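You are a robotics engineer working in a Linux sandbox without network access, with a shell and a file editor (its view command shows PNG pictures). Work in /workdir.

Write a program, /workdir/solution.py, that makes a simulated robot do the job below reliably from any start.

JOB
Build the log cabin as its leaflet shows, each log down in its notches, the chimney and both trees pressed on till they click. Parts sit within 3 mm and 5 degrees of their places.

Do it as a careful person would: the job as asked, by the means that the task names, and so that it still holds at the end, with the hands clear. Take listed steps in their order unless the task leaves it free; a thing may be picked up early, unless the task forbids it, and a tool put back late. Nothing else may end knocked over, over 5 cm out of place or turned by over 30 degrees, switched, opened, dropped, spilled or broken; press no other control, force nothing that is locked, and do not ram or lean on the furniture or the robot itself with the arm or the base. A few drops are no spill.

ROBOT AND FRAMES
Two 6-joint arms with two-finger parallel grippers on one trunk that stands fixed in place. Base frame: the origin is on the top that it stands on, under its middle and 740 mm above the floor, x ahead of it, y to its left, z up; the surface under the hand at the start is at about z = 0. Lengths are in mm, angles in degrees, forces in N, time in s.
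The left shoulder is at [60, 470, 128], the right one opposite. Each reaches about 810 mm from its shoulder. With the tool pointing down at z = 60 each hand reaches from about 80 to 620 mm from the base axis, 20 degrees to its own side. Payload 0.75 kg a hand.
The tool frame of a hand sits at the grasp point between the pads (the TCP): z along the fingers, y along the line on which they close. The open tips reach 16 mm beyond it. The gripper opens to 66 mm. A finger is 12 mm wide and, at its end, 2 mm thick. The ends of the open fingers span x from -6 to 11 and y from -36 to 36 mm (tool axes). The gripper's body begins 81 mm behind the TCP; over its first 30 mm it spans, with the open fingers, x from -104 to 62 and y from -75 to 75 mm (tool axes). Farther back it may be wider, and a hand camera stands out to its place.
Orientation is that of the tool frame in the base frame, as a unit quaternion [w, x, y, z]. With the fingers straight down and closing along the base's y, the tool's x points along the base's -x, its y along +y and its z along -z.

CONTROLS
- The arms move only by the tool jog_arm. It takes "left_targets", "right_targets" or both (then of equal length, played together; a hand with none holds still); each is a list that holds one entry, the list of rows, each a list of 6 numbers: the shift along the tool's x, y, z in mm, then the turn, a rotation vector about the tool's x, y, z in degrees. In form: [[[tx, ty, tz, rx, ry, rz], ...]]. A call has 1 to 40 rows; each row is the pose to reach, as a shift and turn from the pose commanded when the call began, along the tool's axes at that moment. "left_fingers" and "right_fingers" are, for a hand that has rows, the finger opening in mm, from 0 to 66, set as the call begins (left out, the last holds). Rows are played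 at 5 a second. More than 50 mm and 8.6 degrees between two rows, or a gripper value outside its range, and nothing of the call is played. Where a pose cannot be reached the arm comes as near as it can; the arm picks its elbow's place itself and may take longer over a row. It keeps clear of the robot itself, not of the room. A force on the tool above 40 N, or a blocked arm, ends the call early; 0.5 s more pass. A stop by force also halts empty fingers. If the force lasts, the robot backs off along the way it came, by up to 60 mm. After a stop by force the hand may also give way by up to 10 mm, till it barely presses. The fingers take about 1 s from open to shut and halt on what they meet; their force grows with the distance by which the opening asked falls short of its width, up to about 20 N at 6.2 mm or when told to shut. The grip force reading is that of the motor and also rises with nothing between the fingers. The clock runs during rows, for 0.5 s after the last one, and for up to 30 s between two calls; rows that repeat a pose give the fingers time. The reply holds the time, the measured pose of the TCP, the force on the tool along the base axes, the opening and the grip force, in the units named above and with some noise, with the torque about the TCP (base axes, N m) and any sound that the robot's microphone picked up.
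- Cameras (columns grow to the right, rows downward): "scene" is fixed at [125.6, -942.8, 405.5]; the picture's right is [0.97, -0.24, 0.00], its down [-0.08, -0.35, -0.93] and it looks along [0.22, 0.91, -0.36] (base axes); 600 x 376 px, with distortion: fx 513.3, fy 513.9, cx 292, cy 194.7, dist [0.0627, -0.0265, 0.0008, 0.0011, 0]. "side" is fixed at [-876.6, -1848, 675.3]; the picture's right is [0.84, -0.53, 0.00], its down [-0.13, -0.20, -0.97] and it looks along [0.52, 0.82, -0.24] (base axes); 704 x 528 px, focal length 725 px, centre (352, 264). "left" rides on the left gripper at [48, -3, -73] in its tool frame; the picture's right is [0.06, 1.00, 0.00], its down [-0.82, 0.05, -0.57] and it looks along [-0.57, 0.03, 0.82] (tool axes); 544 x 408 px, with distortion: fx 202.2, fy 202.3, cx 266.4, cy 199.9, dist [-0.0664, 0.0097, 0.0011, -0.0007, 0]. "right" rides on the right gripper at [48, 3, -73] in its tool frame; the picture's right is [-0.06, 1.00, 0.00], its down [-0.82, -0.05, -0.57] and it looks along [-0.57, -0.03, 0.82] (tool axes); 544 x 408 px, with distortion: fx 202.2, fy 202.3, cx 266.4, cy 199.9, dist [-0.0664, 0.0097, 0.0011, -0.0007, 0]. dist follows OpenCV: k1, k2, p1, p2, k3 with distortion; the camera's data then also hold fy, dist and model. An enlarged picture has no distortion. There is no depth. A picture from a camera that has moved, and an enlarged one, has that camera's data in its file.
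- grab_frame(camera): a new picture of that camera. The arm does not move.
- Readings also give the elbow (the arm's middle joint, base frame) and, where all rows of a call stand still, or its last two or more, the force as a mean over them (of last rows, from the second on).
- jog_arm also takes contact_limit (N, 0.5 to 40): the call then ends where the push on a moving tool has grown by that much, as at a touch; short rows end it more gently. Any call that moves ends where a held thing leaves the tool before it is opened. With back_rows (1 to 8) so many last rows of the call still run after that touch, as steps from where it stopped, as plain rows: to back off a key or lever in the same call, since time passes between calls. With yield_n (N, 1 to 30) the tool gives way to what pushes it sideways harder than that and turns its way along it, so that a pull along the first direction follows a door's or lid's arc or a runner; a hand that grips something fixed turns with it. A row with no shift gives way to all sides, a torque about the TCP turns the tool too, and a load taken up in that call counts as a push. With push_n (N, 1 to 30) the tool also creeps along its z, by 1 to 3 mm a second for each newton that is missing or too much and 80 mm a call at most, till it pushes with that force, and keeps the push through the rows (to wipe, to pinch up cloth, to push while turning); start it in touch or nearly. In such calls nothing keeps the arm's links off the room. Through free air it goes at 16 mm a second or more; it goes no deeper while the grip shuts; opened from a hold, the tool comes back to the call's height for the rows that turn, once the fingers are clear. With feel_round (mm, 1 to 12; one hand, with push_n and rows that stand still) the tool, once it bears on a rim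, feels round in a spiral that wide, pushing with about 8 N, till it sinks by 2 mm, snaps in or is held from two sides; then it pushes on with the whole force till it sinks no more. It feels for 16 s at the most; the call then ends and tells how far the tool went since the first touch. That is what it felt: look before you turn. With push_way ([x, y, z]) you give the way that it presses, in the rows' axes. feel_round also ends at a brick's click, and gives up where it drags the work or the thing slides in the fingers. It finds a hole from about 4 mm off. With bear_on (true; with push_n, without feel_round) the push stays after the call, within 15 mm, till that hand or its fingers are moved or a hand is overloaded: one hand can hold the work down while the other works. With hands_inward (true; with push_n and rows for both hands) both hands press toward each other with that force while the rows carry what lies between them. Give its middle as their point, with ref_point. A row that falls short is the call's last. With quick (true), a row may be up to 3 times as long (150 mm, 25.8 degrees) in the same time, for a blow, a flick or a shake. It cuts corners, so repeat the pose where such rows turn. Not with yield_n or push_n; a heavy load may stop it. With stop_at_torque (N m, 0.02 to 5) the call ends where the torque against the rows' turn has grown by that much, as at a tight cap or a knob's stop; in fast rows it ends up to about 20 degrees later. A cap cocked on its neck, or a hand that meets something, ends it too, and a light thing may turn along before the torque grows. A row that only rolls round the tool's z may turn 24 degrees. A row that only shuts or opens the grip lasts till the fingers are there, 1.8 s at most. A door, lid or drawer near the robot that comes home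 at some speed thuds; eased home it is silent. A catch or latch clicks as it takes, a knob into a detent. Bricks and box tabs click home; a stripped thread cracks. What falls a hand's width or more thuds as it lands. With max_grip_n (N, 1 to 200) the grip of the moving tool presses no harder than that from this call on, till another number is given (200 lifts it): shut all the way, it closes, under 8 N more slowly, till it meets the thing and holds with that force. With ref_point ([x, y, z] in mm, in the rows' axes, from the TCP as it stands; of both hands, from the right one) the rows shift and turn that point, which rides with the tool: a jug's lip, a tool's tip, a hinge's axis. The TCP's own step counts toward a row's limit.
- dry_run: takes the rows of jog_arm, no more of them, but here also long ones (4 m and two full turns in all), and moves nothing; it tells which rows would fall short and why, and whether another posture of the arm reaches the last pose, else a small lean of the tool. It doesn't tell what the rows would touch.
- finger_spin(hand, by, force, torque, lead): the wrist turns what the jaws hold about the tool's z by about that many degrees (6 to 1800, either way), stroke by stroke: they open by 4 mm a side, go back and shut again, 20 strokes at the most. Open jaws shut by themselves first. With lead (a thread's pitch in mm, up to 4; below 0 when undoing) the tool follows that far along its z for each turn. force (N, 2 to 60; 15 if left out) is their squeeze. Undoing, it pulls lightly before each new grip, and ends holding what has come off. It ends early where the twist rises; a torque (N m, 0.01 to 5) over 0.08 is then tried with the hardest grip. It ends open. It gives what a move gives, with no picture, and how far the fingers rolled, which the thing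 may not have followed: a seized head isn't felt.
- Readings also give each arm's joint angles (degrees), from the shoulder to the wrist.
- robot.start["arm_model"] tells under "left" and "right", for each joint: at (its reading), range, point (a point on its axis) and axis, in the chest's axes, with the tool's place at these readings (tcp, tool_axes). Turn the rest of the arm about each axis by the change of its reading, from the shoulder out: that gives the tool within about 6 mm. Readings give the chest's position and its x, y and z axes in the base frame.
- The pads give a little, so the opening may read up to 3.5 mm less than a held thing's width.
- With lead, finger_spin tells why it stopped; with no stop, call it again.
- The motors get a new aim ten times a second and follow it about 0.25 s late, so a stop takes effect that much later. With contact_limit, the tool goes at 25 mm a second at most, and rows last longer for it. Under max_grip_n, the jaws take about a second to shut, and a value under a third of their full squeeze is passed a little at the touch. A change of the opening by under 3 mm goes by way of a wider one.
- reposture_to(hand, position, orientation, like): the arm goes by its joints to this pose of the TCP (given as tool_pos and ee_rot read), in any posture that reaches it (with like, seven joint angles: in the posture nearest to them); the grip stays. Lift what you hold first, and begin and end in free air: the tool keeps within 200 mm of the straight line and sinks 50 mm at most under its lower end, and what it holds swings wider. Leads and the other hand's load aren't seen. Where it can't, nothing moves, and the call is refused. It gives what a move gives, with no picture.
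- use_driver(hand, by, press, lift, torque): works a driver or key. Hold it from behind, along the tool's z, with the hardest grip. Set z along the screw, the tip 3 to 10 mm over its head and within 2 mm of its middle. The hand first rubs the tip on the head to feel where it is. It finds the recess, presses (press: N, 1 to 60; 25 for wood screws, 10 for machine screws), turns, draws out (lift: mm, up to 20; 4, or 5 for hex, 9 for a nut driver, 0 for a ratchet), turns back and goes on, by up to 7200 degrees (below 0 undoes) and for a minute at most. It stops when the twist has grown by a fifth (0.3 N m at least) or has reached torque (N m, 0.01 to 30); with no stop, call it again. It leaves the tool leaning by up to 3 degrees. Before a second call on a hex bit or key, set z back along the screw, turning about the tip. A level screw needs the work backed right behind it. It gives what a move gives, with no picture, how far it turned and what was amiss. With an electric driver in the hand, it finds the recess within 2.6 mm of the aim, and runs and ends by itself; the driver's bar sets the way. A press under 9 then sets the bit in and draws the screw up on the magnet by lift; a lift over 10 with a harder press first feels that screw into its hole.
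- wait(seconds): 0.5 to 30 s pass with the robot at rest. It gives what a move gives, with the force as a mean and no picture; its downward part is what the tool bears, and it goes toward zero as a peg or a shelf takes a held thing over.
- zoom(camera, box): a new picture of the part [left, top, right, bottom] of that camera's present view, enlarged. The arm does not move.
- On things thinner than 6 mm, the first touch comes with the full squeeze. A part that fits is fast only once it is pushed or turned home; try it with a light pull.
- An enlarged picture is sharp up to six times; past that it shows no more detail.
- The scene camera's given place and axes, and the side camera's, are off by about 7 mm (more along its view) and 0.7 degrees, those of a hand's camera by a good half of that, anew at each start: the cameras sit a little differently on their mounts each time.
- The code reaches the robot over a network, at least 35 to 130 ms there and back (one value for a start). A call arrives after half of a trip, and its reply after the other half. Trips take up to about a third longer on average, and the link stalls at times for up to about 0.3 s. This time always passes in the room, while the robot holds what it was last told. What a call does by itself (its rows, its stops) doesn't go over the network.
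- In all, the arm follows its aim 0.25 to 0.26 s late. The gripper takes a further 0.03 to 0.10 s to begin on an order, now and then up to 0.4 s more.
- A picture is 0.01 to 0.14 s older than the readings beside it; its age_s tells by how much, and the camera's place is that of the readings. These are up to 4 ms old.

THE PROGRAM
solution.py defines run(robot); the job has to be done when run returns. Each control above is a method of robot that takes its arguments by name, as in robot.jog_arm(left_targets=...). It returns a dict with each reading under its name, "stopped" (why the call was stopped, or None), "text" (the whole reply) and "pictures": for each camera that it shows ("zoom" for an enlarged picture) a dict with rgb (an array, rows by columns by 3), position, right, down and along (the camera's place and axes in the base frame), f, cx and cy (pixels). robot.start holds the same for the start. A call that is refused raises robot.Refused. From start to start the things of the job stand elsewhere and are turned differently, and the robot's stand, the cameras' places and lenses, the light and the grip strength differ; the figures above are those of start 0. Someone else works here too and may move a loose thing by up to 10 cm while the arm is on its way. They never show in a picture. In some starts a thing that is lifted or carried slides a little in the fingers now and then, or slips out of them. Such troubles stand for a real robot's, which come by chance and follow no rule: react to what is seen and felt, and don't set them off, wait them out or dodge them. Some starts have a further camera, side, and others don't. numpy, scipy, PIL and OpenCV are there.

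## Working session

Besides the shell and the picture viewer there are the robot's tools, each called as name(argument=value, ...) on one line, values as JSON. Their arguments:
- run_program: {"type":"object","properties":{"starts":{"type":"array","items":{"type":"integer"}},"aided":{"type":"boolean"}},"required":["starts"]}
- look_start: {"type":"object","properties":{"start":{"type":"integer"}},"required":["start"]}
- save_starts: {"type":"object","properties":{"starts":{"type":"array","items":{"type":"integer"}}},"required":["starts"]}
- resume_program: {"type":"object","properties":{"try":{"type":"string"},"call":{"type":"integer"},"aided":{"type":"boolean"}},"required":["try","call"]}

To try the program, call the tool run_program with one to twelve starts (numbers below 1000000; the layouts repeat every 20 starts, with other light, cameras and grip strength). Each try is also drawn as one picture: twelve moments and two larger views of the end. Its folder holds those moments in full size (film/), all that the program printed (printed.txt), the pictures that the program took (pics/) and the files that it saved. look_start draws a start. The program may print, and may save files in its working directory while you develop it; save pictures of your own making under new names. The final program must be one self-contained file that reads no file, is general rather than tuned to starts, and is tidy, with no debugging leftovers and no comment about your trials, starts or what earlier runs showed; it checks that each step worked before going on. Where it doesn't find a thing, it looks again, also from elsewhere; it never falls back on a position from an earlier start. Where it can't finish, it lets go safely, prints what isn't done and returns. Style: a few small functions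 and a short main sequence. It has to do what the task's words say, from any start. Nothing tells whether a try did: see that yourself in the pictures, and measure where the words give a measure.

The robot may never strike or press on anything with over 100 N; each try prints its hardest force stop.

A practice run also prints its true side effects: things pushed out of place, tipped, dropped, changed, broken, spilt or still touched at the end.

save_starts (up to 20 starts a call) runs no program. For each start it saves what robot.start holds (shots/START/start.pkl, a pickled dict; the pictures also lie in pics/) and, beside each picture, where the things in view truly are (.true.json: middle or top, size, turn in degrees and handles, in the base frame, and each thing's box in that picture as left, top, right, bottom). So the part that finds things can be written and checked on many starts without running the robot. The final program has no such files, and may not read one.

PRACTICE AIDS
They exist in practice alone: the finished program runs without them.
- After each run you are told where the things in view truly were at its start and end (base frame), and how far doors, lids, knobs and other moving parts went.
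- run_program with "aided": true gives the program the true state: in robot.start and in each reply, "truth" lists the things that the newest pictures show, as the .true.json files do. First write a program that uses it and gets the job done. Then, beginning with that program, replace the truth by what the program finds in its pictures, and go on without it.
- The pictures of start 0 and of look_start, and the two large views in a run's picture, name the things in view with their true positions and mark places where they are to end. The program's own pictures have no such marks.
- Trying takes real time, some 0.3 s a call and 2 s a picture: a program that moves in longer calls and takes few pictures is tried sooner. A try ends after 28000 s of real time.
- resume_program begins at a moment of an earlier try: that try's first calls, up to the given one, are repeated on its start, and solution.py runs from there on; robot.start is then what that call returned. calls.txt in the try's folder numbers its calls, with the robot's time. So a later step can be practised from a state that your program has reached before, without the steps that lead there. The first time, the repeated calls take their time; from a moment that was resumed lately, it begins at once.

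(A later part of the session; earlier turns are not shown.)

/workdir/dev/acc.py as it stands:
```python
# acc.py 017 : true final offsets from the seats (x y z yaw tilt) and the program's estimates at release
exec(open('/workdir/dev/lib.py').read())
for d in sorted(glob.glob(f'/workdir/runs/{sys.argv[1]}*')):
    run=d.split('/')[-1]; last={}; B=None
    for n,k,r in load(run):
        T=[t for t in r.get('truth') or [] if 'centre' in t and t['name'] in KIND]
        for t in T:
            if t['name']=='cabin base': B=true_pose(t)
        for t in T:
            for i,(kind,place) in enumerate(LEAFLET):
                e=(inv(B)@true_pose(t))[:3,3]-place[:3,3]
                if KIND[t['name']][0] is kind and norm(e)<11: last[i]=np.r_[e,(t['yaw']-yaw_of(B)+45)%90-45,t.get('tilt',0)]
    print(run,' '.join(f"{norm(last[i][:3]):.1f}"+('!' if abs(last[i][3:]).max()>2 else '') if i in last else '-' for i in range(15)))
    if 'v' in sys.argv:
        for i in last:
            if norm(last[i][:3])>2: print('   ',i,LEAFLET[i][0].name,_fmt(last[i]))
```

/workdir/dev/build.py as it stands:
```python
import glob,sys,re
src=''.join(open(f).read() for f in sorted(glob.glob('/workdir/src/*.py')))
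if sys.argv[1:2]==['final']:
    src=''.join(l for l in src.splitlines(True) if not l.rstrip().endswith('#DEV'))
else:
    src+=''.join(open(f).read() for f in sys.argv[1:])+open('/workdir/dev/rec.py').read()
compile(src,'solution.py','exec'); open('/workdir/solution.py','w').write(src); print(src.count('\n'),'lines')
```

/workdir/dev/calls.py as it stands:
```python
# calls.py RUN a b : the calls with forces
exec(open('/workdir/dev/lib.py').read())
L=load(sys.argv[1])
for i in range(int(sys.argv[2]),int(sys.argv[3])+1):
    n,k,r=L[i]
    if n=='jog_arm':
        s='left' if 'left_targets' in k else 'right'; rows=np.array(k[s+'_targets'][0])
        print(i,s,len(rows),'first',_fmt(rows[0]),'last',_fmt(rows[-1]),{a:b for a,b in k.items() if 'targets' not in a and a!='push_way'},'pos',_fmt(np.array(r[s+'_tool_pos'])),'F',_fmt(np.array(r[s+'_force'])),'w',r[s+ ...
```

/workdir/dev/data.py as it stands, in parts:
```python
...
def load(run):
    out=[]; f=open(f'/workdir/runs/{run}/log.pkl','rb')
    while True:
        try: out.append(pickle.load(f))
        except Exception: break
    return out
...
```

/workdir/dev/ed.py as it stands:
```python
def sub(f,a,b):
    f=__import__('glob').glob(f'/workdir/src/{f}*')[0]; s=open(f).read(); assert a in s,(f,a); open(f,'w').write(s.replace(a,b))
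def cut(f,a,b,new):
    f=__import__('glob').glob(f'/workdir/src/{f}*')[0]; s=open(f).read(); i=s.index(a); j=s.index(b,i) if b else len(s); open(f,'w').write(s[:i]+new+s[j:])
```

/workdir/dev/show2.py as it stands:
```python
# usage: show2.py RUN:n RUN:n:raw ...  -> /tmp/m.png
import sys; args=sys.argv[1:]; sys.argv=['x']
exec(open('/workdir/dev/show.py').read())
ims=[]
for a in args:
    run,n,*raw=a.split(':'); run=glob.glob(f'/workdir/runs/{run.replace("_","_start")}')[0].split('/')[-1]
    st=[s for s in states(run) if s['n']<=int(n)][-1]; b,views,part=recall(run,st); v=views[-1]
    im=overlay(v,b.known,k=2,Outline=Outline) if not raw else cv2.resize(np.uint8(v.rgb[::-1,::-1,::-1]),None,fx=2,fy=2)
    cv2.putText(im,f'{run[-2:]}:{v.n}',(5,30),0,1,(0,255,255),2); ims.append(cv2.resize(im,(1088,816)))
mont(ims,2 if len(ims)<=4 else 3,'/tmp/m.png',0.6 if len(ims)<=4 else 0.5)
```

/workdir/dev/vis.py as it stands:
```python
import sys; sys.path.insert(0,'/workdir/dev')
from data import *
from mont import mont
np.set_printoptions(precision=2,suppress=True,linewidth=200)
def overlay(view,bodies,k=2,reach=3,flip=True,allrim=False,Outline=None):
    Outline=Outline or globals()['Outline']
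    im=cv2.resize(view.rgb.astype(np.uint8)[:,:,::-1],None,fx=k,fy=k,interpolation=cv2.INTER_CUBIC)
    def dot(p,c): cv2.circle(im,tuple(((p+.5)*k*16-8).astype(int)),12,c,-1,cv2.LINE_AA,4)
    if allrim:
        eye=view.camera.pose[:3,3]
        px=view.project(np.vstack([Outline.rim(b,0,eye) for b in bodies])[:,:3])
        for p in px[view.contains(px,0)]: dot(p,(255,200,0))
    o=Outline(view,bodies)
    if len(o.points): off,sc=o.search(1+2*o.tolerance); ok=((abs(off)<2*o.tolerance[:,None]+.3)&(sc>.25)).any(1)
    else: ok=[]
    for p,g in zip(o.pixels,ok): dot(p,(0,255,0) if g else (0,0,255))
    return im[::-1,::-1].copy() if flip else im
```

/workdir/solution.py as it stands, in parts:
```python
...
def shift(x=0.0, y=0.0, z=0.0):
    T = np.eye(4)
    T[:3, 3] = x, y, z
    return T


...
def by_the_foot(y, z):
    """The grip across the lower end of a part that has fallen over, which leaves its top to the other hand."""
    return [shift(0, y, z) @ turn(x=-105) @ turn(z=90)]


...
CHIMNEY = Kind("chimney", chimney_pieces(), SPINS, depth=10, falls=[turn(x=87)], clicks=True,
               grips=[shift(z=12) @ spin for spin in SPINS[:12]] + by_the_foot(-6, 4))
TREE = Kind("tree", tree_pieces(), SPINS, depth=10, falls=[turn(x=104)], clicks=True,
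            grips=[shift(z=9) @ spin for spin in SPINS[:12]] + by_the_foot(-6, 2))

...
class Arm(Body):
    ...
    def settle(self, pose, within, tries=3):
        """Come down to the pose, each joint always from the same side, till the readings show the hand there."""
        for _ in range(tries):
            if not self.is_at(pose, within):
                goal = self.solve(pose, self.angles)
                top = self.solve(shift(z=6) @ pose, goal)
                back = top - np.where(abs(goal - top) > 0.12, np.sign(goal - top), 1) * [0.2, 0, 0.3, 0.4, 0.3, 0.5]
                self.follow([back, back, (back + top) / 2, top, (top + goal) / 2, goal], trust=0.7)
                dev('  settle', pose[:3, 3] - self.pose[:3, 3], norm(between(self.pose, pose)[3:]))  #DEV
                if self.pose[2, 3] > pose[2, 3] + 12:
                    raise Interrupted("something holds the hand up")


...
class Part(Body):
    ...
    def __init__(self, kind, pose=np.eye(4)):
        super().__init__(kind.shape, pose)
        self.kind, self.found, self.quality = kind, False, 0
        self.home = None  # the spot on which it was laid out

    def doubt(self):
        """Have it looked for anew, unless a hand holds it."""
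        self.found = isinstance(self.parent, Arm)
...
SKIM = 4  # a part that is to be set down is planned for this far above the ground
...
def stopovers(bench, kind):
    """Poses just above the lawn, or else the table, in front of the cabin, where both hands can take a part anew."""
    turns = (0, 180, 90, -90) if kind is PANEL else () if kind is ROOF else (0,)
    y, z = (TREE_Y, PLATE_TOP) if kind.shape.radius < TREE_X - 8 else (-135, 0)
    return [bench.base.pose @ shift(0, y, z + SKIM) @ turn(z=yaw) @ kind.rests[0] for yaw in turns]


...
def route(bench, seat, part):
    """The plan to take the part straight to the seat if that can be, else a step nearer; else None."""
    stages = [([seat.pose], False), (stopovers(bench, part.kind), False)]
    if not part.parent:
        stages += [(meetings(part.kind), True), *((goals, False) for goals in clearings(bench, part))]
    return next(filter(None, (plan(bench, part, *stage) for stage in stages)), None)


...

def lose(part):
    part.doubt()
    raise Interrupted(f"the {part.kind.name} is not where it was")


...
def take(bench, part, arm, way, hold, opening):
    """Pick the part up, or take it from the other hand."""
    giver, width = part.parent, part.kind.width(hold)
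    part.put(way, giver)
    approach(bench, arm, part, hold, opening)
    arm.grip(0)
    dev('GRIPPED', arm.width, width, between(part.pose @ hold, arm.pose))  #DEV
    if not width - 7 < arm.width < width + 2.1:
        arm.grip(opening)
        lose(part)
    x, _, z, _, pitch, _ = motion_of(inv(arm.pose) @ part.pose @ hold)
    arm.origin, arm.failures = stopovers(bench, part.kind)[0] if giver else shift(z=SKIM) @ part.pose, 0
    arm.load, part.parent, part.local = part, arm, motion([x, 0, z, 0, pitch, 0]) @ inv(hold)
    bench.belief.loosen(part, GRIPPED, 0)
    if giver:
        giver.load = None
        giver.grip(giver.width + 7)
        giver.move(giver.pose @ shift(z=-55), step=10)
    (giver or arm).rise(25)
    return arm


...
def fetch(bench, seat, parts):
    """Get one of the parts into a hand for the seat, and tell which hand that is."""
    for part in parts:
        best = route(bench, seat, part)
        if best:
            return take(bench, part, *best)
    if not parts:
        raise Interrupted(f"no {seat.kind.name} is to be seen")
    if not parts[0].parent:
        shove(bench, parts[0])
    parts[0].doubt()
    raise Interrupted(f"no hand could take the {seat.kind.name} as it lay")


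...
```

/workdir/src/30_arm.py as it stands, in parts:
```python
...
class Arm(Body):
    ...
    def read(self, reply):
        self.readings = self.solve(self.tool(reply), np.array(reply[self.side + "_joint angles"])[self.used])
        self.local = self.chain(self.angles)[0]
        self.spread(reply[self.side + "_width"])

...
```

run_program(starts=[74,85,86,87], aided=true)

```text
start 74: the program ran to its end; ended at 1713 s after 981 calls; force stops 0; side effects: none; picture: runs/034_start74/film.png
truly, at the start (base frame, mm): cabin base middle [365.0, 38.0, 15.0], turned -86.0 degrees; long log middle [225.0, 300.0, 21.0], turned -87.0 degrees; long log middle [278.0, 303.0, 21.0], turned -87.0 degrees; short log middle [217.0, 480.0, 21.0], turned -87.0 degrees; short log middle [270.0, 482.0, 21.0], turned -87.0 degrees; long log middle [331.0, 305.0, 21.0], turned -87.0 degrees; long log middle [384.0, 307.0, 21.0], turned -87.0 degrees; short log middle [323.0, 485.0, 21.0], turned -87.0 degrees; short log middle [376.0, 487.0, 21.0], turned -87.0 degrees; long log middle [437.0, 310.0, 21.0], turned -87.0 degrees; long log middle [490.0, 312.0, 21.0], turned -87.0 degrees; gable middle [437.0, 490.0, 37.0], turned -87.0 degrees; gable middle [470.0, -243.0, 37.0], turned -104.0 degrees; ridge pole middle [430.0, -409.0, 16.0], turned -104.0 degrees; cabin door panel middle [339.0, -191.0, 35.0], turned -104.0 degrees; cabin roof middle [310.0, -375.0, 46.0], turned -104.0 degrees
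truly, at the end (base frame, mm): cabin base middle [365.0, 38.0, 15.0], turned -86.0 degrees; long log middle [348.0, 37.0, 77.0], turned -86.0 degrees; long log middle [348.0, 37.0, 30.0], turned 95.0 degrees; short log middle [391.0, -19.0, 65.0], turned -175.0 degrees; short log middle [381.0, 100.0, 65.0], turned -176.0 degrees; long log middle [348.0, 36.0, 53.0], turned -85.0 degrees; long log middle [423.0, 43.0, 77.0], turned -86.0 degrees; short log middle [391.0, -21.0, 42.0], turned -176.0 degrees; short log middle [381.0, 99.0, 42.0], turned -176.0 degrees; long log middle [423.0, 42.0, 53.0], turned -85.0 degrees; long log middle [422.0, 42.0, 30.0], turned -85.0 degrees; gable middle [381.0, 100.0, 105.0], turned 4.0 degrees; gable middle [390.0, -19.0, 105.0], turned -176.0 degrees; ridge pole middle [385.0, 41.0, 126.0], turned 94.0 degrees; cabin door panel middle [328.0, 35.0, 44.0], turned 94.0 degrees; cabin roof middle [385.0, 41.0, 127.0], turned -86.0 degrees
The step with a long log is taken up again: FORCED DROP long log at [352. 151.  91.] width 0.0
The step with a long log is taken up again: FORCED DROP long log at [462. 183. 100.] width 0.0
The step with a long log is taken up again: FORCED DROP long log at [374. 176. 107.] width 0.0
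The step with a short log is taken up again: FORCED DROP short log at [397. 195. 157.] width 0.1
The step with a long log is taken up again: FORCED DROP long log at [442. 126. 127.] width 0.1
The step with a long log is taken up again: FORCED DROP long log at [297. 193. 129.] width 0.0
The step with a gable is taken up again: FORCED DROP gable at [463. 419. 154.] width 0.0
The step with a tree is taken up again: FORCED DROP tree at [281.  16. 127.] width 0.1
The step with a tree is taken up again: stopped in row 10 (right hand): the held thing left the tool; the commanded pose is now the measured one
The step with a tree is taken up again: stopped in row 12 (right hand): the held thing left the tool; the commanded pose is now the measured one
The cabin is built.

start 85: the program ran to its end; ended at 1615 s after 861 calls; force stops 9, the hardest at 46 N; side effects: none; picture: runs/034_start85/film.png
truly, at the start (base frame, mm): cabin base middle [360.0, 42.0, 15.0], turned -90.0 degrees; long log middle [217.0, 286.0, 21.0], turned -92.0 degrees; long log middle [270.0, 284.0, 21.0], turned -92.0 degrees; short log middle [223.0, 466.0, 21.0], turned -92.0 degrees; short log middle [276.0, 464.0, 21.0], turned -92.0 degrees; long log middle [323.0, 283.0, 21.0], turned -92.0 degrees; long log middle [376.0, 281.0, 21.0], turned -92.0 degrees; short log middle [329.0, 463.0, 21.0], turned -92.0 degrees; short log middle [382.0, 461.0, 21.0], turned -92.0 degrees; long log middle [429.0, 279.0, 21.0], turned -92.0 degrees; long log middle [482.0, 278.0, 21.0], turned -92.0 degrees; gable middle [443.0, 459.0, 37.0], turned -92.0 degrees; gable middle [447.0, -170.0, 37.0], turned -85.0 degrees; ridge pole middle [461.0, -340.0, 16.0], turned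 -85.0 degrees; cabin door panel middle [305.0, -162.0, 35.0], turned -85.0 degrees; cabin roof middle [336.0, -345.0, 46.0], turned -85.0 degrees
truly, at the end (base frame, mm): cabin base middle [361.0, 42.0, 15.0], turned -90.0 degrees; long log middle [344.0, 43.0, 77.0], turned 90.0 degrees; long log middle [343.0, 41.0, 53.0], turned -89.0 degrees; short log middle [381.0, -18.0, 65.0], turned -180.0 degrees; short log middle [380.0, 102.0, 65.0], turned -180.0 degrees; long log middle [343.0, 42.0, 30.0], turned -90.0 degrees; long log middle [418.0, 43.0, 77.0], turned -89.0 degrees; short log middle [380.0, -18.0, 42.0], turned -179.0 degrees; short log middle [380.0, 102.0, 42.0], turned -179.0 degrees; long log middle [418.0, 42.0, 53.0], turned -89.0 degrees; long log middle [417.0, 42.0, 30.0], turned 90.0 degrees; gable middle [380.0, 102.0, 105.0], turned 0.0 degrees; gable middle [381.0, -18.0, 105.0], turned -180.0 degrees; ridge pole middle [380.0, 43.0, 126.0], turned -90.0 degrees; cabin door panel middle [322.0, 42.0, 44.0], turned 90.0 degrees; cabin roof middle [381.0, 41.0, 127.0], turned -90.0 degrees
th 0.0
The step with a long log is taken up again: FORCED DROP long log at [333. 146. 107.] width 0.0
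The step with a long log is taken up again: FORCED DROP long log at [314. 120. 132.] width 0.1
The step with a long log is taken up again: the long log is not where it was
The step with a long log is taken up again: no hand could take the long log as it lay
The step with a gable is taken up again: FORCED DROP gable at [491. 375.  83.] width 0.0
The step with a gable is taken up again: FORCED DROP gable at [ 433. -126.  163.] width 0.1
The step with a chimney is taken up again: FORCED DROP chimney at [384. -20. 211.] width 0.0
The step with a chimney is taken up again: stopped in row 8 (right hand): the force on the tool passed its limit at 40 N (the readings are from after the stop); the commanded pose is now the measured one
The step with a chimney is taken up again: stopped in row 8 (right hand): the force on the tool passed its limit at 44 N (the readings are from after the stop); the commanded pose is now the measured one
The step with a chimney is taken up again: stopped in row 8 (right hand): the force on the tool passed its limit at 45 N (the readings are from after the stop); the commanded pose is now the measured one
The step with a chimney is taken up again: stopped in row 8 (right hand): the force on the tool passed its limit at 42 N (the readings are from after the stop); the commanded pose is now the measured one
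The step with a chimney is taken up again: stopped in row 8 (right hand): the force on the tool passed its limit at 44 N (the readings are from after the stop); the commanded pose is now the measured one
The step with a chimney is taken up again: stopped in row 8 (right hand): the force on the tool passed its limit at 46 N (the readings are from after the stop); the commanded pose is now the measured one
The step with a chimney is taken up again: stopped in row 7 (right hand): the force on the tool passed its limit at 45 N (the readings are from after the stop); the commanded pose is now the measured one
The step with a chimney is taken up again: stopped in row 8 (right hand): the force on the tool passed its limit at 45 N (the readings are from after the stop); the commanded pose is now the measured one
The step with a chimney is taken up again: stopped in row 8 (right hand): the force on the tool passed its limit at 44 N (the readings are from after the stop); the commanded pose is now the measured one
Not done: chimney, tree, tree

start 86: the program ran to its end; ended at 1416 s after 923 calls; force stops 2, the hardest at 41 N; side effects: none; picture: runs/034_start86/film.png
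truly, at the start (base frame, mm): cabin base middle [372.0, 37.0, 15.0], turned -92.0 degrees; long log middle [215.0, 279.0, 21.0], turned -85.0 degrees; long log middle [267.0, 284.0, 21.0], turned -85.0 degrees; short log middle [199.0, 459.0, 21.0], turned -85.0 degrees; short log middle [252.0, 463.0, 21.0], turned -85.0 degrees; long log middle [320.0, 289.0, 21.0], turned -85.0 degrees; long log middle [373.0, 293.0, 21.0], turned -85.0 degrees; short log middle [304.0, 468.0, 21.0], turned -85.0 degrees; short log middle [357.0, 473.0, 21.0], turned -85.0 degrees; long log middle [426.0, 298.0, 21.0], turned -85.0 degrees; long log middle [479.0, 303.0, 21.0], turned -85.0 degrees; gable middle [418.0, 478.0, 37.0], turned -85.0 degrees; gable middle [455.0, -174.0, 37.0], turned -89.0 degrees; ridge pole middle [458.0, -344.0, 16.0], turned -89.0 degrees; cabin door panel middle [315.0, -156.0, 35.0], turned -89.0 degrees; cabin roof middle [332.0, -341.0, 46.0], turned -89.0 degrees
truly, at the end (base frame, mm): cabin base middle [372.0, 37.0, 15.0], turned -92.0 degrees; long log middle [356.0, 38.0, 77.0], turned -91.0 degrees; long log middle [357.0, 38.0, 53.0], turned -92.0 degrees; short log middle [393.0, -23.0, 65.0], turned 178.0 degrees; short log middle [396.0, 96.0, 65.0], turned -2.0 degrees; long log middle [355.0, 38.0, 30.0], turned -92.0 degrees; long log middle [431.0, 36.0, 77.0], turned -91.0 degrees; short log middle [392.0, -23.0, 42.0], turned 178.0 degrees; short log middle [396.0, 96.0, 42.0], turned -2.0 degrees; long log middle [432.0, 35.0, 53.0], turned 88.0 degrees; long log middle [430.0, 35.0, 30.0], turned -92.0 degrees; gable middle [394.0, 97.0, 105.0], turned -1.0 degrees; gable middle [391.0, -22.0, 105.0], turned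 179.0 degrees; ridge pole middle [393.0, 37.0, 126.0], turned -91.0 degrees; cabin door panel middle [339.0, 38.0, 44.0], turned 88.0 degrees; cabin roof middle [392.0, 37.0, 127.0], turned -91.0 degrees
The step with a long log is taken up again: FORCED DROP long log at [348. 260.  81.] width 0.0
The step with a long log is taken up again: FORCED DROP long log at [441. 271. 118.] width 0.0
The step with a short log is taken up again: the short log is not where it was
The step with a gable is taken up again: FORCED DROP gable at [ 430. -102.  163.] width 0.0
The step with a tree is taken up again: FORCED DROP tree at [ 207. -237.   70.] width 15.3
The step with a tree is taken up again: stopped in row 7 (right hand): the force on the tool passed its limit at 40 N (the readings are from after the stop); the commanded pose is now the measured one
The step with a tree is taken up again: the tree is not where it was
The step with a tree is taken up again: the tree is not where it was
The step with a tree is taken up again: the tree is not where it was
The cabin is built.

start 87: the program ran to its end; ended at 1263 s after 812 calls; force stops 0; side effects: none; picture: runs/034_start87/film.png
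truly, at the start (base frame, mm): cabin base middle [341.0, 40.0, 15.0], turned -96.0 degrees; long log middle [218.0, 299.0, 21.0], turned -94.0 degrees; long log middle [271.0, 296.0, 21.0], turned -94.0 degrees; short log middle [230.0, 479.0, 21.0], turned -94.0 degrees; short log middle [283.0, 476.0, 21.0], turned -94.0 degrees; long log middle [324.0, 293.0, 21.0], turned -94.0 degrees; long log middle [377.0, 289.0, 21.0], turned -94.0 degrees; short log middle [336.0, 472.0, 21.0], turned -94.0 degrees; short log middle [389.0, 469.0, 21.0], turned -94.0 degrees; long log middle [430.0, 286.0, 21.0], turned -94.0 degrees; long log middle [483.0, 282.0, 21.0], turned -94.0 degrees; gable middle [449.0, 465.0, 37.0], turned -94.0 degrees; gable middle [454.0, -190.0, 37.0], turned -88.0 degrees; ridge pole middle [460.0, -359.0, 16.0], turned -88.0 degrees; cabin door panel middle [313.0, -175.0, 35.0], turned -88.0 degrees; cabin roof middle [335.0, -359.0, 46.0], turned -88.0 degrees
truly, at the end (base frame, mm): cabin base middle [341.0, 40.0, 15.0], turned -96.0 degrees; long log middle [323.0, 40.0, 77.0], turned -95.0 degrees; long log middle [323.0, 40.0, 53.0], turned -95.0 degrees; short log middle [355.0, -23.0, 65.0], turned 175.0 degrees; short log middle [367.0, 96.0, 65.0], turned 175.0 degrees; long log middle [324.0, 40.0, 30.0], turned -95.0 degrees; long log middle [398.0, 33.0, 77.0], turned -95.0 degrees; short log middle [355.0, -23.0, 42.0], turned 175.0 degrees; short log middle [366.0, 96.0, 42.0], turned 175.0 degrees; long log middle [398.0, 33.0, 53.0], turned -95.0 degrees; long log middle [398.0, 34.0, 30.0], turned 85.0 degrees; gable middle [367.0, 97.0, 105.0], turned 174.0 degrees; gable middle [356.0, -23.0, 105.0], turned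 174.0 degrees; ridge pole middle [361.0, 37.0, 126.0], turned -96.0 degrees; cabin door panel middle [303.0, 43.0, 44.0], turned 84.0 degrees; cabin roof middle [361.0, 37.0, 127.0], turned -95.0 degrees
The step with a gable is taken up again: FORCED DROP gable at [379. 112. 150.] width 16.9
The step with a roof is taken up again: FORCED DROP roof at [ 420. -156.  235.] width 0.0
The step with a roof is taken up again: stopped in row 1 (right hand): the held thing left the tool; the commanded pose is now the measured one
The step with a tree is taken up again: FORCED DROP tree at [ 227. -150.  182.] width 0.0
The step with a tree is taken up again: FORCED DROP tree at [265. -66. 149.] width 0.4
The cabin is built.
```

```bash
cd /workdir; python3 dev/acc.py 034 v; awk '/FORCED DROP chim/{f=1} f' runs/034_start85/dev.txt | grep -vE "look|travel|guess|pale|STOP" | cut -c1-200 | head -14;  awk '/FORCED DROP tree/{f=1} f' runs/034_start74/dev.txt | grep -E "PLAN|FOUND|PLACED|INTERR|SOUND|GRIPP" | cut -c1-200 | head -24; awk '/FORCED DROP tree/{f=1} f' runs/034_start86/dev.txt | grep -vE "look|travel|guess|pale|settle" | cut -c1-200 | head -30
```

```text
034_start74 0.4 0.5! 0.5 2.0 0.8 1.0! 0.9 2.4 1.2! 0.6 0.8 1.7 1.6 1.0 1.7
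    7 short log [-1.33 1.96 -.40 1 .00]
034_start85 1.5 0.5 1.0! 1.0 0.7 1.2 1.1 0.4 1.2 1.2 1.0 0.2 1.4 1.0 1.1
034_start86 0.5 0.6 2.0 2.2 2.6 2.6 2.0 3.2 1.9 1.6 0.8 2.0 1.2 5.0! 0.9
    4 long log [-.10 2.53 -.50 .00 .00]
    5 long log [-.48 2.47 -.50 .00 .00]
    7 short log [-.77 3.08 -.40 .00 .00]
    3 short log [-.73 2.08 .30 .00 .00]
    11 gable [-1.7 1.05 .20 1 .00]
    13 door [.15 4.99 .00 .00 12]
034_start87 0.2 1.9 2.0 1.3 1.1 2.0 1.6 1.4 1.1 1.9 0.6 1.9 0.9 1.0 1.0
 748 1250 INTERRUPTED FORCED DROP chimney at [384. -20. 211.] width 0.0
 761 1279 EXAMINE 6 211.38 -87.54 26.21
 761 1279 FOUND chimney 1.00 [194 -96.7 9.18] 66.96 [.02 1 .08]
 761 1279 PLAN chimney 20.32 right hold [2.17 -1.25 27.9] 35.00 z [-.52 .24 -.82] [.39 .66 -.64] [50 26 105 38 65 51] [53 12 97 14 22 -18]
 768 1306   settle [-1.13 -.42 -9.19] 0.55
 769 1308   settle [-1.33 -.82 -8.98] 0.78
 770 1311 INTERRUPTED stopped in row 8 (right hand): the force on the tool passed its limit at 40 N (the readings are from after the stop); the commanded pose is now the measured one
 771 1313 PLAN chimney 20.65 right hold [-.00 -6.69 23] 35.00 z [-.50 .23 -.84] [.77 -.00 -.64] [51 24 105 36 64 -127] [70 28 74 -52 68 -93]
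 779 1346   settle [-.15 -.39 -10.1] 0.55
 780 1348   settle [-.93 -1.1 -10.1] 0.93
 781 1350 INTERRUPTED stopped in row 8 (right hand): the force on the tool passed its limit at 44 N (the readings are from after the stop); the commanded pose is now the measured one
 782 1352 PLAN chimney 24.26 right hold [1.77 -1.77 27.9] 35.00 z [-.53 .24 -.81] [.55 .54 -.64] [49 26 105 38 66 50] [59 13 96 -27 24 34]
 790 1383   settle [-1.68 -.55 -10.4] 0.60
 791 1386   settle [-1.82 -.90 -10.4] 0.92
 845 1421 INTERRUPTED FORCED DROP tree at [281.  16. 127.] width 0.1
 855 1448 FOUND tree 0.99 [259 25.4 19.2] -136.09 [-.51 .84 -.20]
 855 1448 PLAN tree 38.34 right hold [-.00 9.76 3.06] 31.00 z [.57 .11 -.81] [.00 .64 -.77] [81 35 85 -42 55 -25] [63 5 97 24 44 -39]
 864 1478 GRIPPED 15.90 17.00 [.07 .59 .37 .08 -.25 .29]
 866 1482 INTERRUPTED stopped in row 10 (right hand): the held thing left the tool; the commanded pose is now the measured one
 875 1507 FOUND tree 1.00 [176 44.1 18.9] 121.11 [.36 .91 -.21]
 875 1507 PLAN tree 31.29 right hold [-.00 9.98 2.11] 31.00 z [-.17 .02 -.99] [.00 .77 -.64] [73 43 64 10 76 36] [61 2 106 41 34 -56]
 883 1533 GRIPPED 17.00 17.00 [1.14 .75 -.79 .01 .44 -.20]
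 885 1538 INTERRUPTED stopped in row 12 (right hand): the held thing left the tool; the commanded pose is now the measured one
 894 1561 FOUND tree 0.99 [187 54.1 19.2] -54.45 [-.33 .92 -.21]
 894 1561 PLAN tree 31.29 left hold [-.00 9.98 2.11] 31.00 z [.06 .13 -.99] [.00 -.77 -.64] [76 28 90 -6 69 -70] [61 2 106 41 34 -56]
 902 1584 GRIPPED 15.90 17.00 [.47 .61 -1.23 .15 -.02 .01]
 905 1590 PLAN tree 9.70 right hold [1.5 -5.62 26] 44.00 z [.50 .58 -.64] [.47 .17 -.87] [79 -2 108 -42 35 -62] [77 49 53 -28 64 -114]
 913 1609 GRIPPED 28.50 30.00 [.81 .16 -.62 .07 .01 .22]
 948 1658 SOUND heard: snap
 952 1662 PLACED tree [.77 -.70 -.44 -.20 -.25 -.02]
 952 1662 PLAN tree 2.34 right hold [-.26 .97 26.2] 44.00 z [.10 .32 -.94] [.32 .12 -.94] [49 -10 144 17 28 -37] [67 25 93 -19 49 58]
 959 1678 GRIPPED 28.30 30.00 [-.23 .65 -.59 -.20 .12 -.91]
 975 1702 SOUND heard: snap
 979 1705 PLACED tree [-.18 -.80 .43 -.11 -.04 -.12]
 776 1148 INTERRUPTED FORCED DROP tree at [ 207. -237.   70.] width 15.3
 780 1158 CONFIRM tree 0.28 82 1.00 [-16.6 -.03 2.86 4.5 2.11 .33]
 781 1158 inspect [-15.4 -2.02 6.97 2.62 1.35 .24] True
 782 1161 STOP stopped in row 7 (right hand): the force on the tool passed its limit at 40 N (the readings are from after the stop); the commanded pose is now the measured one
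 782 1161 INTERRUPTED stopped in row 7 (right hand): the force on the tool passed its limit at 40 N (the readings are from after the stop); the commanded pose is now the measured one
 785 1165 CONFIRM tree 0.12 78 0.53 False
 786 1165 inspect [-.53 2.67 .12 2.38 .55 -.02] False
 786 1165 INTERRUPTED the tree is not where it was
 791 1178 STOP stopped in row 10 (right hand): the force on the tool passed its limit at 41 N (the readings are from after the stop); the commanded pose is now the measured one
 794 1185 CONFIRM base 0.67 700 0.87 [.99 .02 .00 .00 -.00 -1.31]
 794 1185 CONFIRM tree 0.12 85 0.25 False
 795 1185 inspect [-.03 -.28 -2.66 .62 .20 .02] False
 795 1185 INTERRUPTED the tree is not where it was
 800 1197 STOP stopped in row 8 (right hand): the held thing left the tool; the commanded pose is now the measured one
 803 1204 CONFIRM tree 0.01 192 0.26 False
 804 1204 inspect [-.55 2.3 .90 .59 .07 -.03] False
 804 1204 INTERRUPTED the tree is not where it was
 814 1224 EXAMINE 5 288.87 -24.09 45.39
 814 1224 FOUND tree 0.94 [262 -33.4 36.5] 107.82 [.01 .98 -.20]
 814 1224 PLAN tree 32.31 right hold [-.00 9.72 1.15] 32.00 z [.14 -.21 -.97] [.00 .87 -.50] [70 37 71 -12 81 51] [60 .00 113 70 28 -84]
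 823 1252 GRIPPED 17.10 18.00 [.02 -.48 .45 .14 .07 -.13]
 826 1259 PLAN tree 5.07 left hold [-.00 -4.24 27.4] 44.00 z [.00 -.60 -.80] [.17 -.01 -.98] [63 3 95 21 50 -37] [69 44 58 -10 74 -111]
 834 1278 GRIPPED 28.60 30.00 [.07 .16 -.28 -.00 -.54 -.07]
 842 1300 inspect [-.10 .01 .27 .05 .46 .07] True
 844 1302 CONFIRM base 0.68 644 0.61 False
 845 1302 inspect [-.01 .03 .30 -.07 .02 .00] True
 845 1302 OVER [1.02 1.12 3.62 -.22 -.48 -.15]
 849 1310 CONFIRM base 0.63 673 0.60 False
 850 1310 inspect [-.01 .06 .11 .05 -.01 .01] True
 850 1310 OVER [.40 .05 .86 -.19 .23 -.10]
```

```bash
cd /workdir; cat dev/hist.py | head -5; python3 - <<'EOF'
exec(open('/workdir/dev/lib.py').read())
L=load('034_start86'); last={}
for i,(n,kw,r) in enumerate(L):
    for t in r.get('truth') or []:
        if t['name'] in('cabin door panel','cabin base','cabin roof') and 'centre' in t and i>640:
            s=(t['centre'],t['yaw'],t.get('tilt'))
            if last.get(t['name'])!=s: print(i,t['name'],s)
            last[t['name']]=s
EOF
python3 dev/calls.py 034_start86 782 792 | cut -c1-220; python3 dev/show2.py 034_86:780 034_86:785 034_85:767 034_74:862
```

```text
# hist.py RUN [thr]: when seated parts moved (truth)
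exec(open('/workdir/dev/lib.py').read())
thr=float(sys.argv[2]) if len(sys.argv)>2 else 1.3
for d in sorted(glob.glob(f'/workdir/runs/{sys.argv[1]}*')):
    run=d.split('/')[-1]; last={}; B=None; print('==',run)
641 cabin base ([372.0, 37.0, 15.0], -92.0, 0)
641 cabin door panel ([334.0, 38.0, 44.0], 88.0, 0)
641 cabin roof ([332.0, -341.0, 46.0], -89.0, 0)
649 cabin roof ([330.0, -340.0, 70.0], -89.0, 0)
650 cabin roof ([391.0, 38.0, 154.0], -92.0, 1)
651 cabin roof ([391.0, 38.0, 155.0], -92.0, 1)
654 cabin roof ([393.0, 36.0, 142.0], -93.0, 1)
657 cabin roof ([392.0, 37.0, 137.0], -92.0, 0)
658 cabin roof ([392.0, 38.0, 142.0], -92.0, 1)
659 cabin roof ([392.0, 36.0, 133.0], -93.0, 0)
662 cabin roof ([393.0, 36.0, 142.0], -92.0, 0)
663 cabin roof ([394.0, 36.0, 142.0], -93.0, 0)
664 cabin roof ([391.0, 36.0, 134.0], -92.0, 0)
667 cabin roof ([393.0, 36.0, 133.0], -92.0, 0)
668 cabin roof ([392.0, 37.0, 137.0], -92.0, 0)
669 cabin roof ([394.0, 36.0, 136.0], -93.0, 0)
672 cabin roof ([393.0, 36.0, 141.0], -92.0, 0)
673 cabin roof ([391.0, 36.0, 137.0], -92.0, 0)
674 cabin roof ([394.0, 35.0, 137.0], -92.0, 0)
677 cabin roof ([392.0, 37.0, 135.0], -93.0, 0)
678 cabin roof ([393.0, 37.0, 142.0], -92.0, 0)
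679 cabin roof ([392.0, 36.0, 133.0], -92.0, 1)
680 cabin roof ([393.0, 37.0, 127.0], -92.0, 0)
683 cabin roof ([393.0, 36.0, 127.0], -92.0, 0)
714 cabin roof ([392.0, 36.0, 127.0], -92.0, 0)
715 cabin roof ([393.0, 36.0, 127.0], -92.0, 0)
791 cabin roof ([399.0, 37.0, 127.0], -91.0, 0)
792 cabin roof ([398.0, 37.0, 127.0], -92.0, 0)
800 cabin door panel ([339.0, 38.0, 44.0], 88.0, 12)
863 cabin roof ([399.0, 37.0, 127.0], -92.0, 1)
866 cabin roof ([396.0, 37.0, 127.0], -91.0, 0)
874 cabin roof ([395.0, 38.0, 127.0], -91.0, 0)
875 cabin roof ([394.0, 39.0, 151.0], -92.0, 0)
876 cabin roof ([390.0, 37.0, 155.0], -92.0, 1)
877 cabin roof ([390.0, 37.0, 156.0], -92.0, 1)
879 cabin roof ([394.0, 36.0, 143.0], -92.0, 0)
882 cabin roof ([394.0, 38.0, 137.0], -92.0, 0)
883 cabin roof ([393.0, 37.0, 138.0], -92.0, 0)
884 cabin roof ([392.0, 37.0, 134.0], -92.0, 1)
887 cabin roof ([393.0, 37.0, 139.0], -92.0, 0)
888 cabin roof ([393.0, 37.0, 134.0], -92.0, 0)
889 cabin roof ([393.0, 36.0, 142.0], -92.0, 0)
892 cabin roof ([393.0, 37.0, 135.0], -92.0, 1)
893 cabin roof ([393.0, 37.0, 135.0], -92.0, 0)
894 cabin roof ([393.0, 37.0, 139.0], -92.0, 0)
897 cabin roof ([392.0, 35.0, 136.0], -92.0, 0)
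898 cabin roof ([392.0, 37.0, 136.0], -92.0, 0)
899 cabin roof ([394.0, 38.0, 138.0], -92.0, 0)
902 cabin roof ([395.0, 37.0, 138.0], -92.0, 0)
903 cabin roof ([393.0, 37.0, 137.0], -92.0, 0)
904 cabin roof ([393.0, 37.0, 128.0], -92.0, 0)
907 cabin roof ([395.0, 37.0, 127.0], -92.0, 0)
917 cabin roof ([392.0, 37.0, 127.0], -91.0, 0)
782 right 7 first [.20 .99 -2.09 -.51 .12 .09] last [21.4 -19.8 27.5 1.41 4.51 -.30] {} pos [297 -35.6 86] F [-2.6 -8.9 -2.7] w 16.0 q [66.2 21 .00 91 -15.1 53.6 64.2] stopped in row 7 (right hand): the force on the tool
783 right 7 first [-8.77 4.01 -18.1 -1.83 -1.22 .64] last [-20.8 7.49 -58 -2.13 -1.2 .37] {} pos [297 -35.2 134] F [-.10 -1 -7.6] w 15.6 q [66.2 17.7 .00 86.7 -13.7 60 61.8] 
784 right 7 first [4.82 -3.96 11.1 1.27 .89 -.27] last [32.1 -25.1 67.3 5.71 4.22 -.80] {} pos [293 -47.4 78.8] F [1 2.8 5.7] w 15.6 q [65.8 21.3 .00 91.3 -13.5 56.5 62.5] 
787 right 7 first [-6.27 3.88 -18.2 -1.7 -.92 .41] last [-16.6 5.45 -58.6 -1.99 -.91 .13] {} pos [292 -48.1 118] F [-.20 -.10 -7.2] w 15.6 q [65.8 19 .00 86.9 -12.5 63.7 60.5] 
788 left 15 first [-7.14 .99 -6.05 .66 -.64 -1.08] last [-48.4 208 -75.6 -10.4 45.4 -27.5] {} pos [276 346 291] F [-2.6 -1.1 -8.5] w 65.9 q [29.3 -18.9 .00 97.5 .80 102 30.3] 
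789 right 9 first [5.85 -.62 14.1 1.76 1.36 -.58] last [11 62 85 2.78 4 -.60] {} pos [300 26.8 77.2] F [4.1 6.7 21] w 15.7 q [67.9 35.6 .00 67.3 -11.2 67.3 61.1] 
791 right 13 first [-.70 .46 -2.42 -.21 -.10 .04] last [10.5 -2.8 41.4 .10 -.05 .28] {} pos [312 29.4 75.9] F [-3.5 -6.3 1.6] w 15.4 q [67.3 34.9 .00 69.3 -12.9 62.6 61.6] stopped in row 10 (right hand): the force on the
792 right 11 first [-7.8 5.83 -23.5 -2.16 -1.3 .38] last [33.5 -74.7 -11.9 3.08 4.76 .54] {} pos [290 -49 80] F [.60 2 5.2] w 15.2 q [64.9 21.6 .00 90 -10.1 58.8 59.9] 
```

View /tmp/m.png

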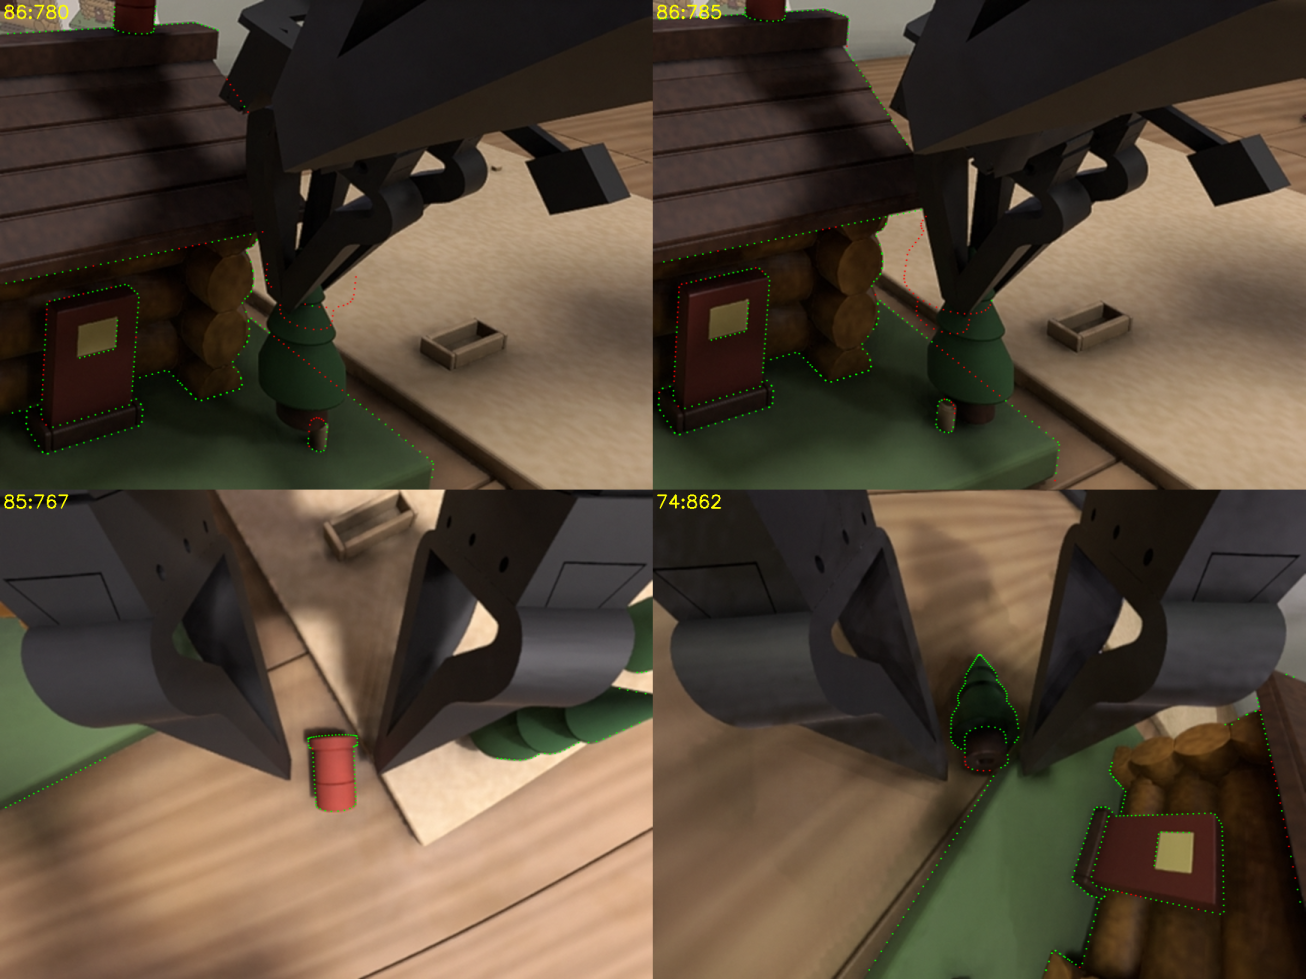

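```bash
cd /workdir; cat > /tmp/e.py <<'EOF'
exec(open('/workdir/dev/ed.py').read())
sub('15','by_the_foot(-6, 2)','by_the_foot(-6, 4)')
sub('30','pose[2, 3] + 12:','pose[2, 3] + 8.5:')
sub('40','''laid out

''','''laid out
        self.snags = 0  # how often in a row the fingers have come down on it in vain

''')
sub('60','''            lose(part)
    arm.settle(part.pose @ hold, 1.3)''','''            lose(part)
    part.snags += 1
    arm.settle(part.pose @ hold, 1.3)''')
sub('60','''    arm.origin, arm.failures = stopovers(bench, part.kind)[0] if giver else shift(z=SKIM) @ part.pose, 0
''','''    arm.origin = stopovers(bench, part.kind)[0] if giver else shift(z=SKIM) @ part.pose
    arm.failures = part.snags = 0
''')
sub('60','''        best = route(bench, seat, part)
''','''        best = part.snags < 3 and route(bench, seat, part)
''')
sub('60','''    if not parts[0].parent:
''','''    parts[0].snags = 0
    if not parts[0].parent:
''')
EOF
python3 /tmp/e.py; python3 dev/build.py final; python3 dev/lint.py; cp solution.py dev/final_035.py
```

```text
1740 lines
unused run
long fn __init__ 25
long fn refine 27
unused BOARD
[]
[]
190 functions
```

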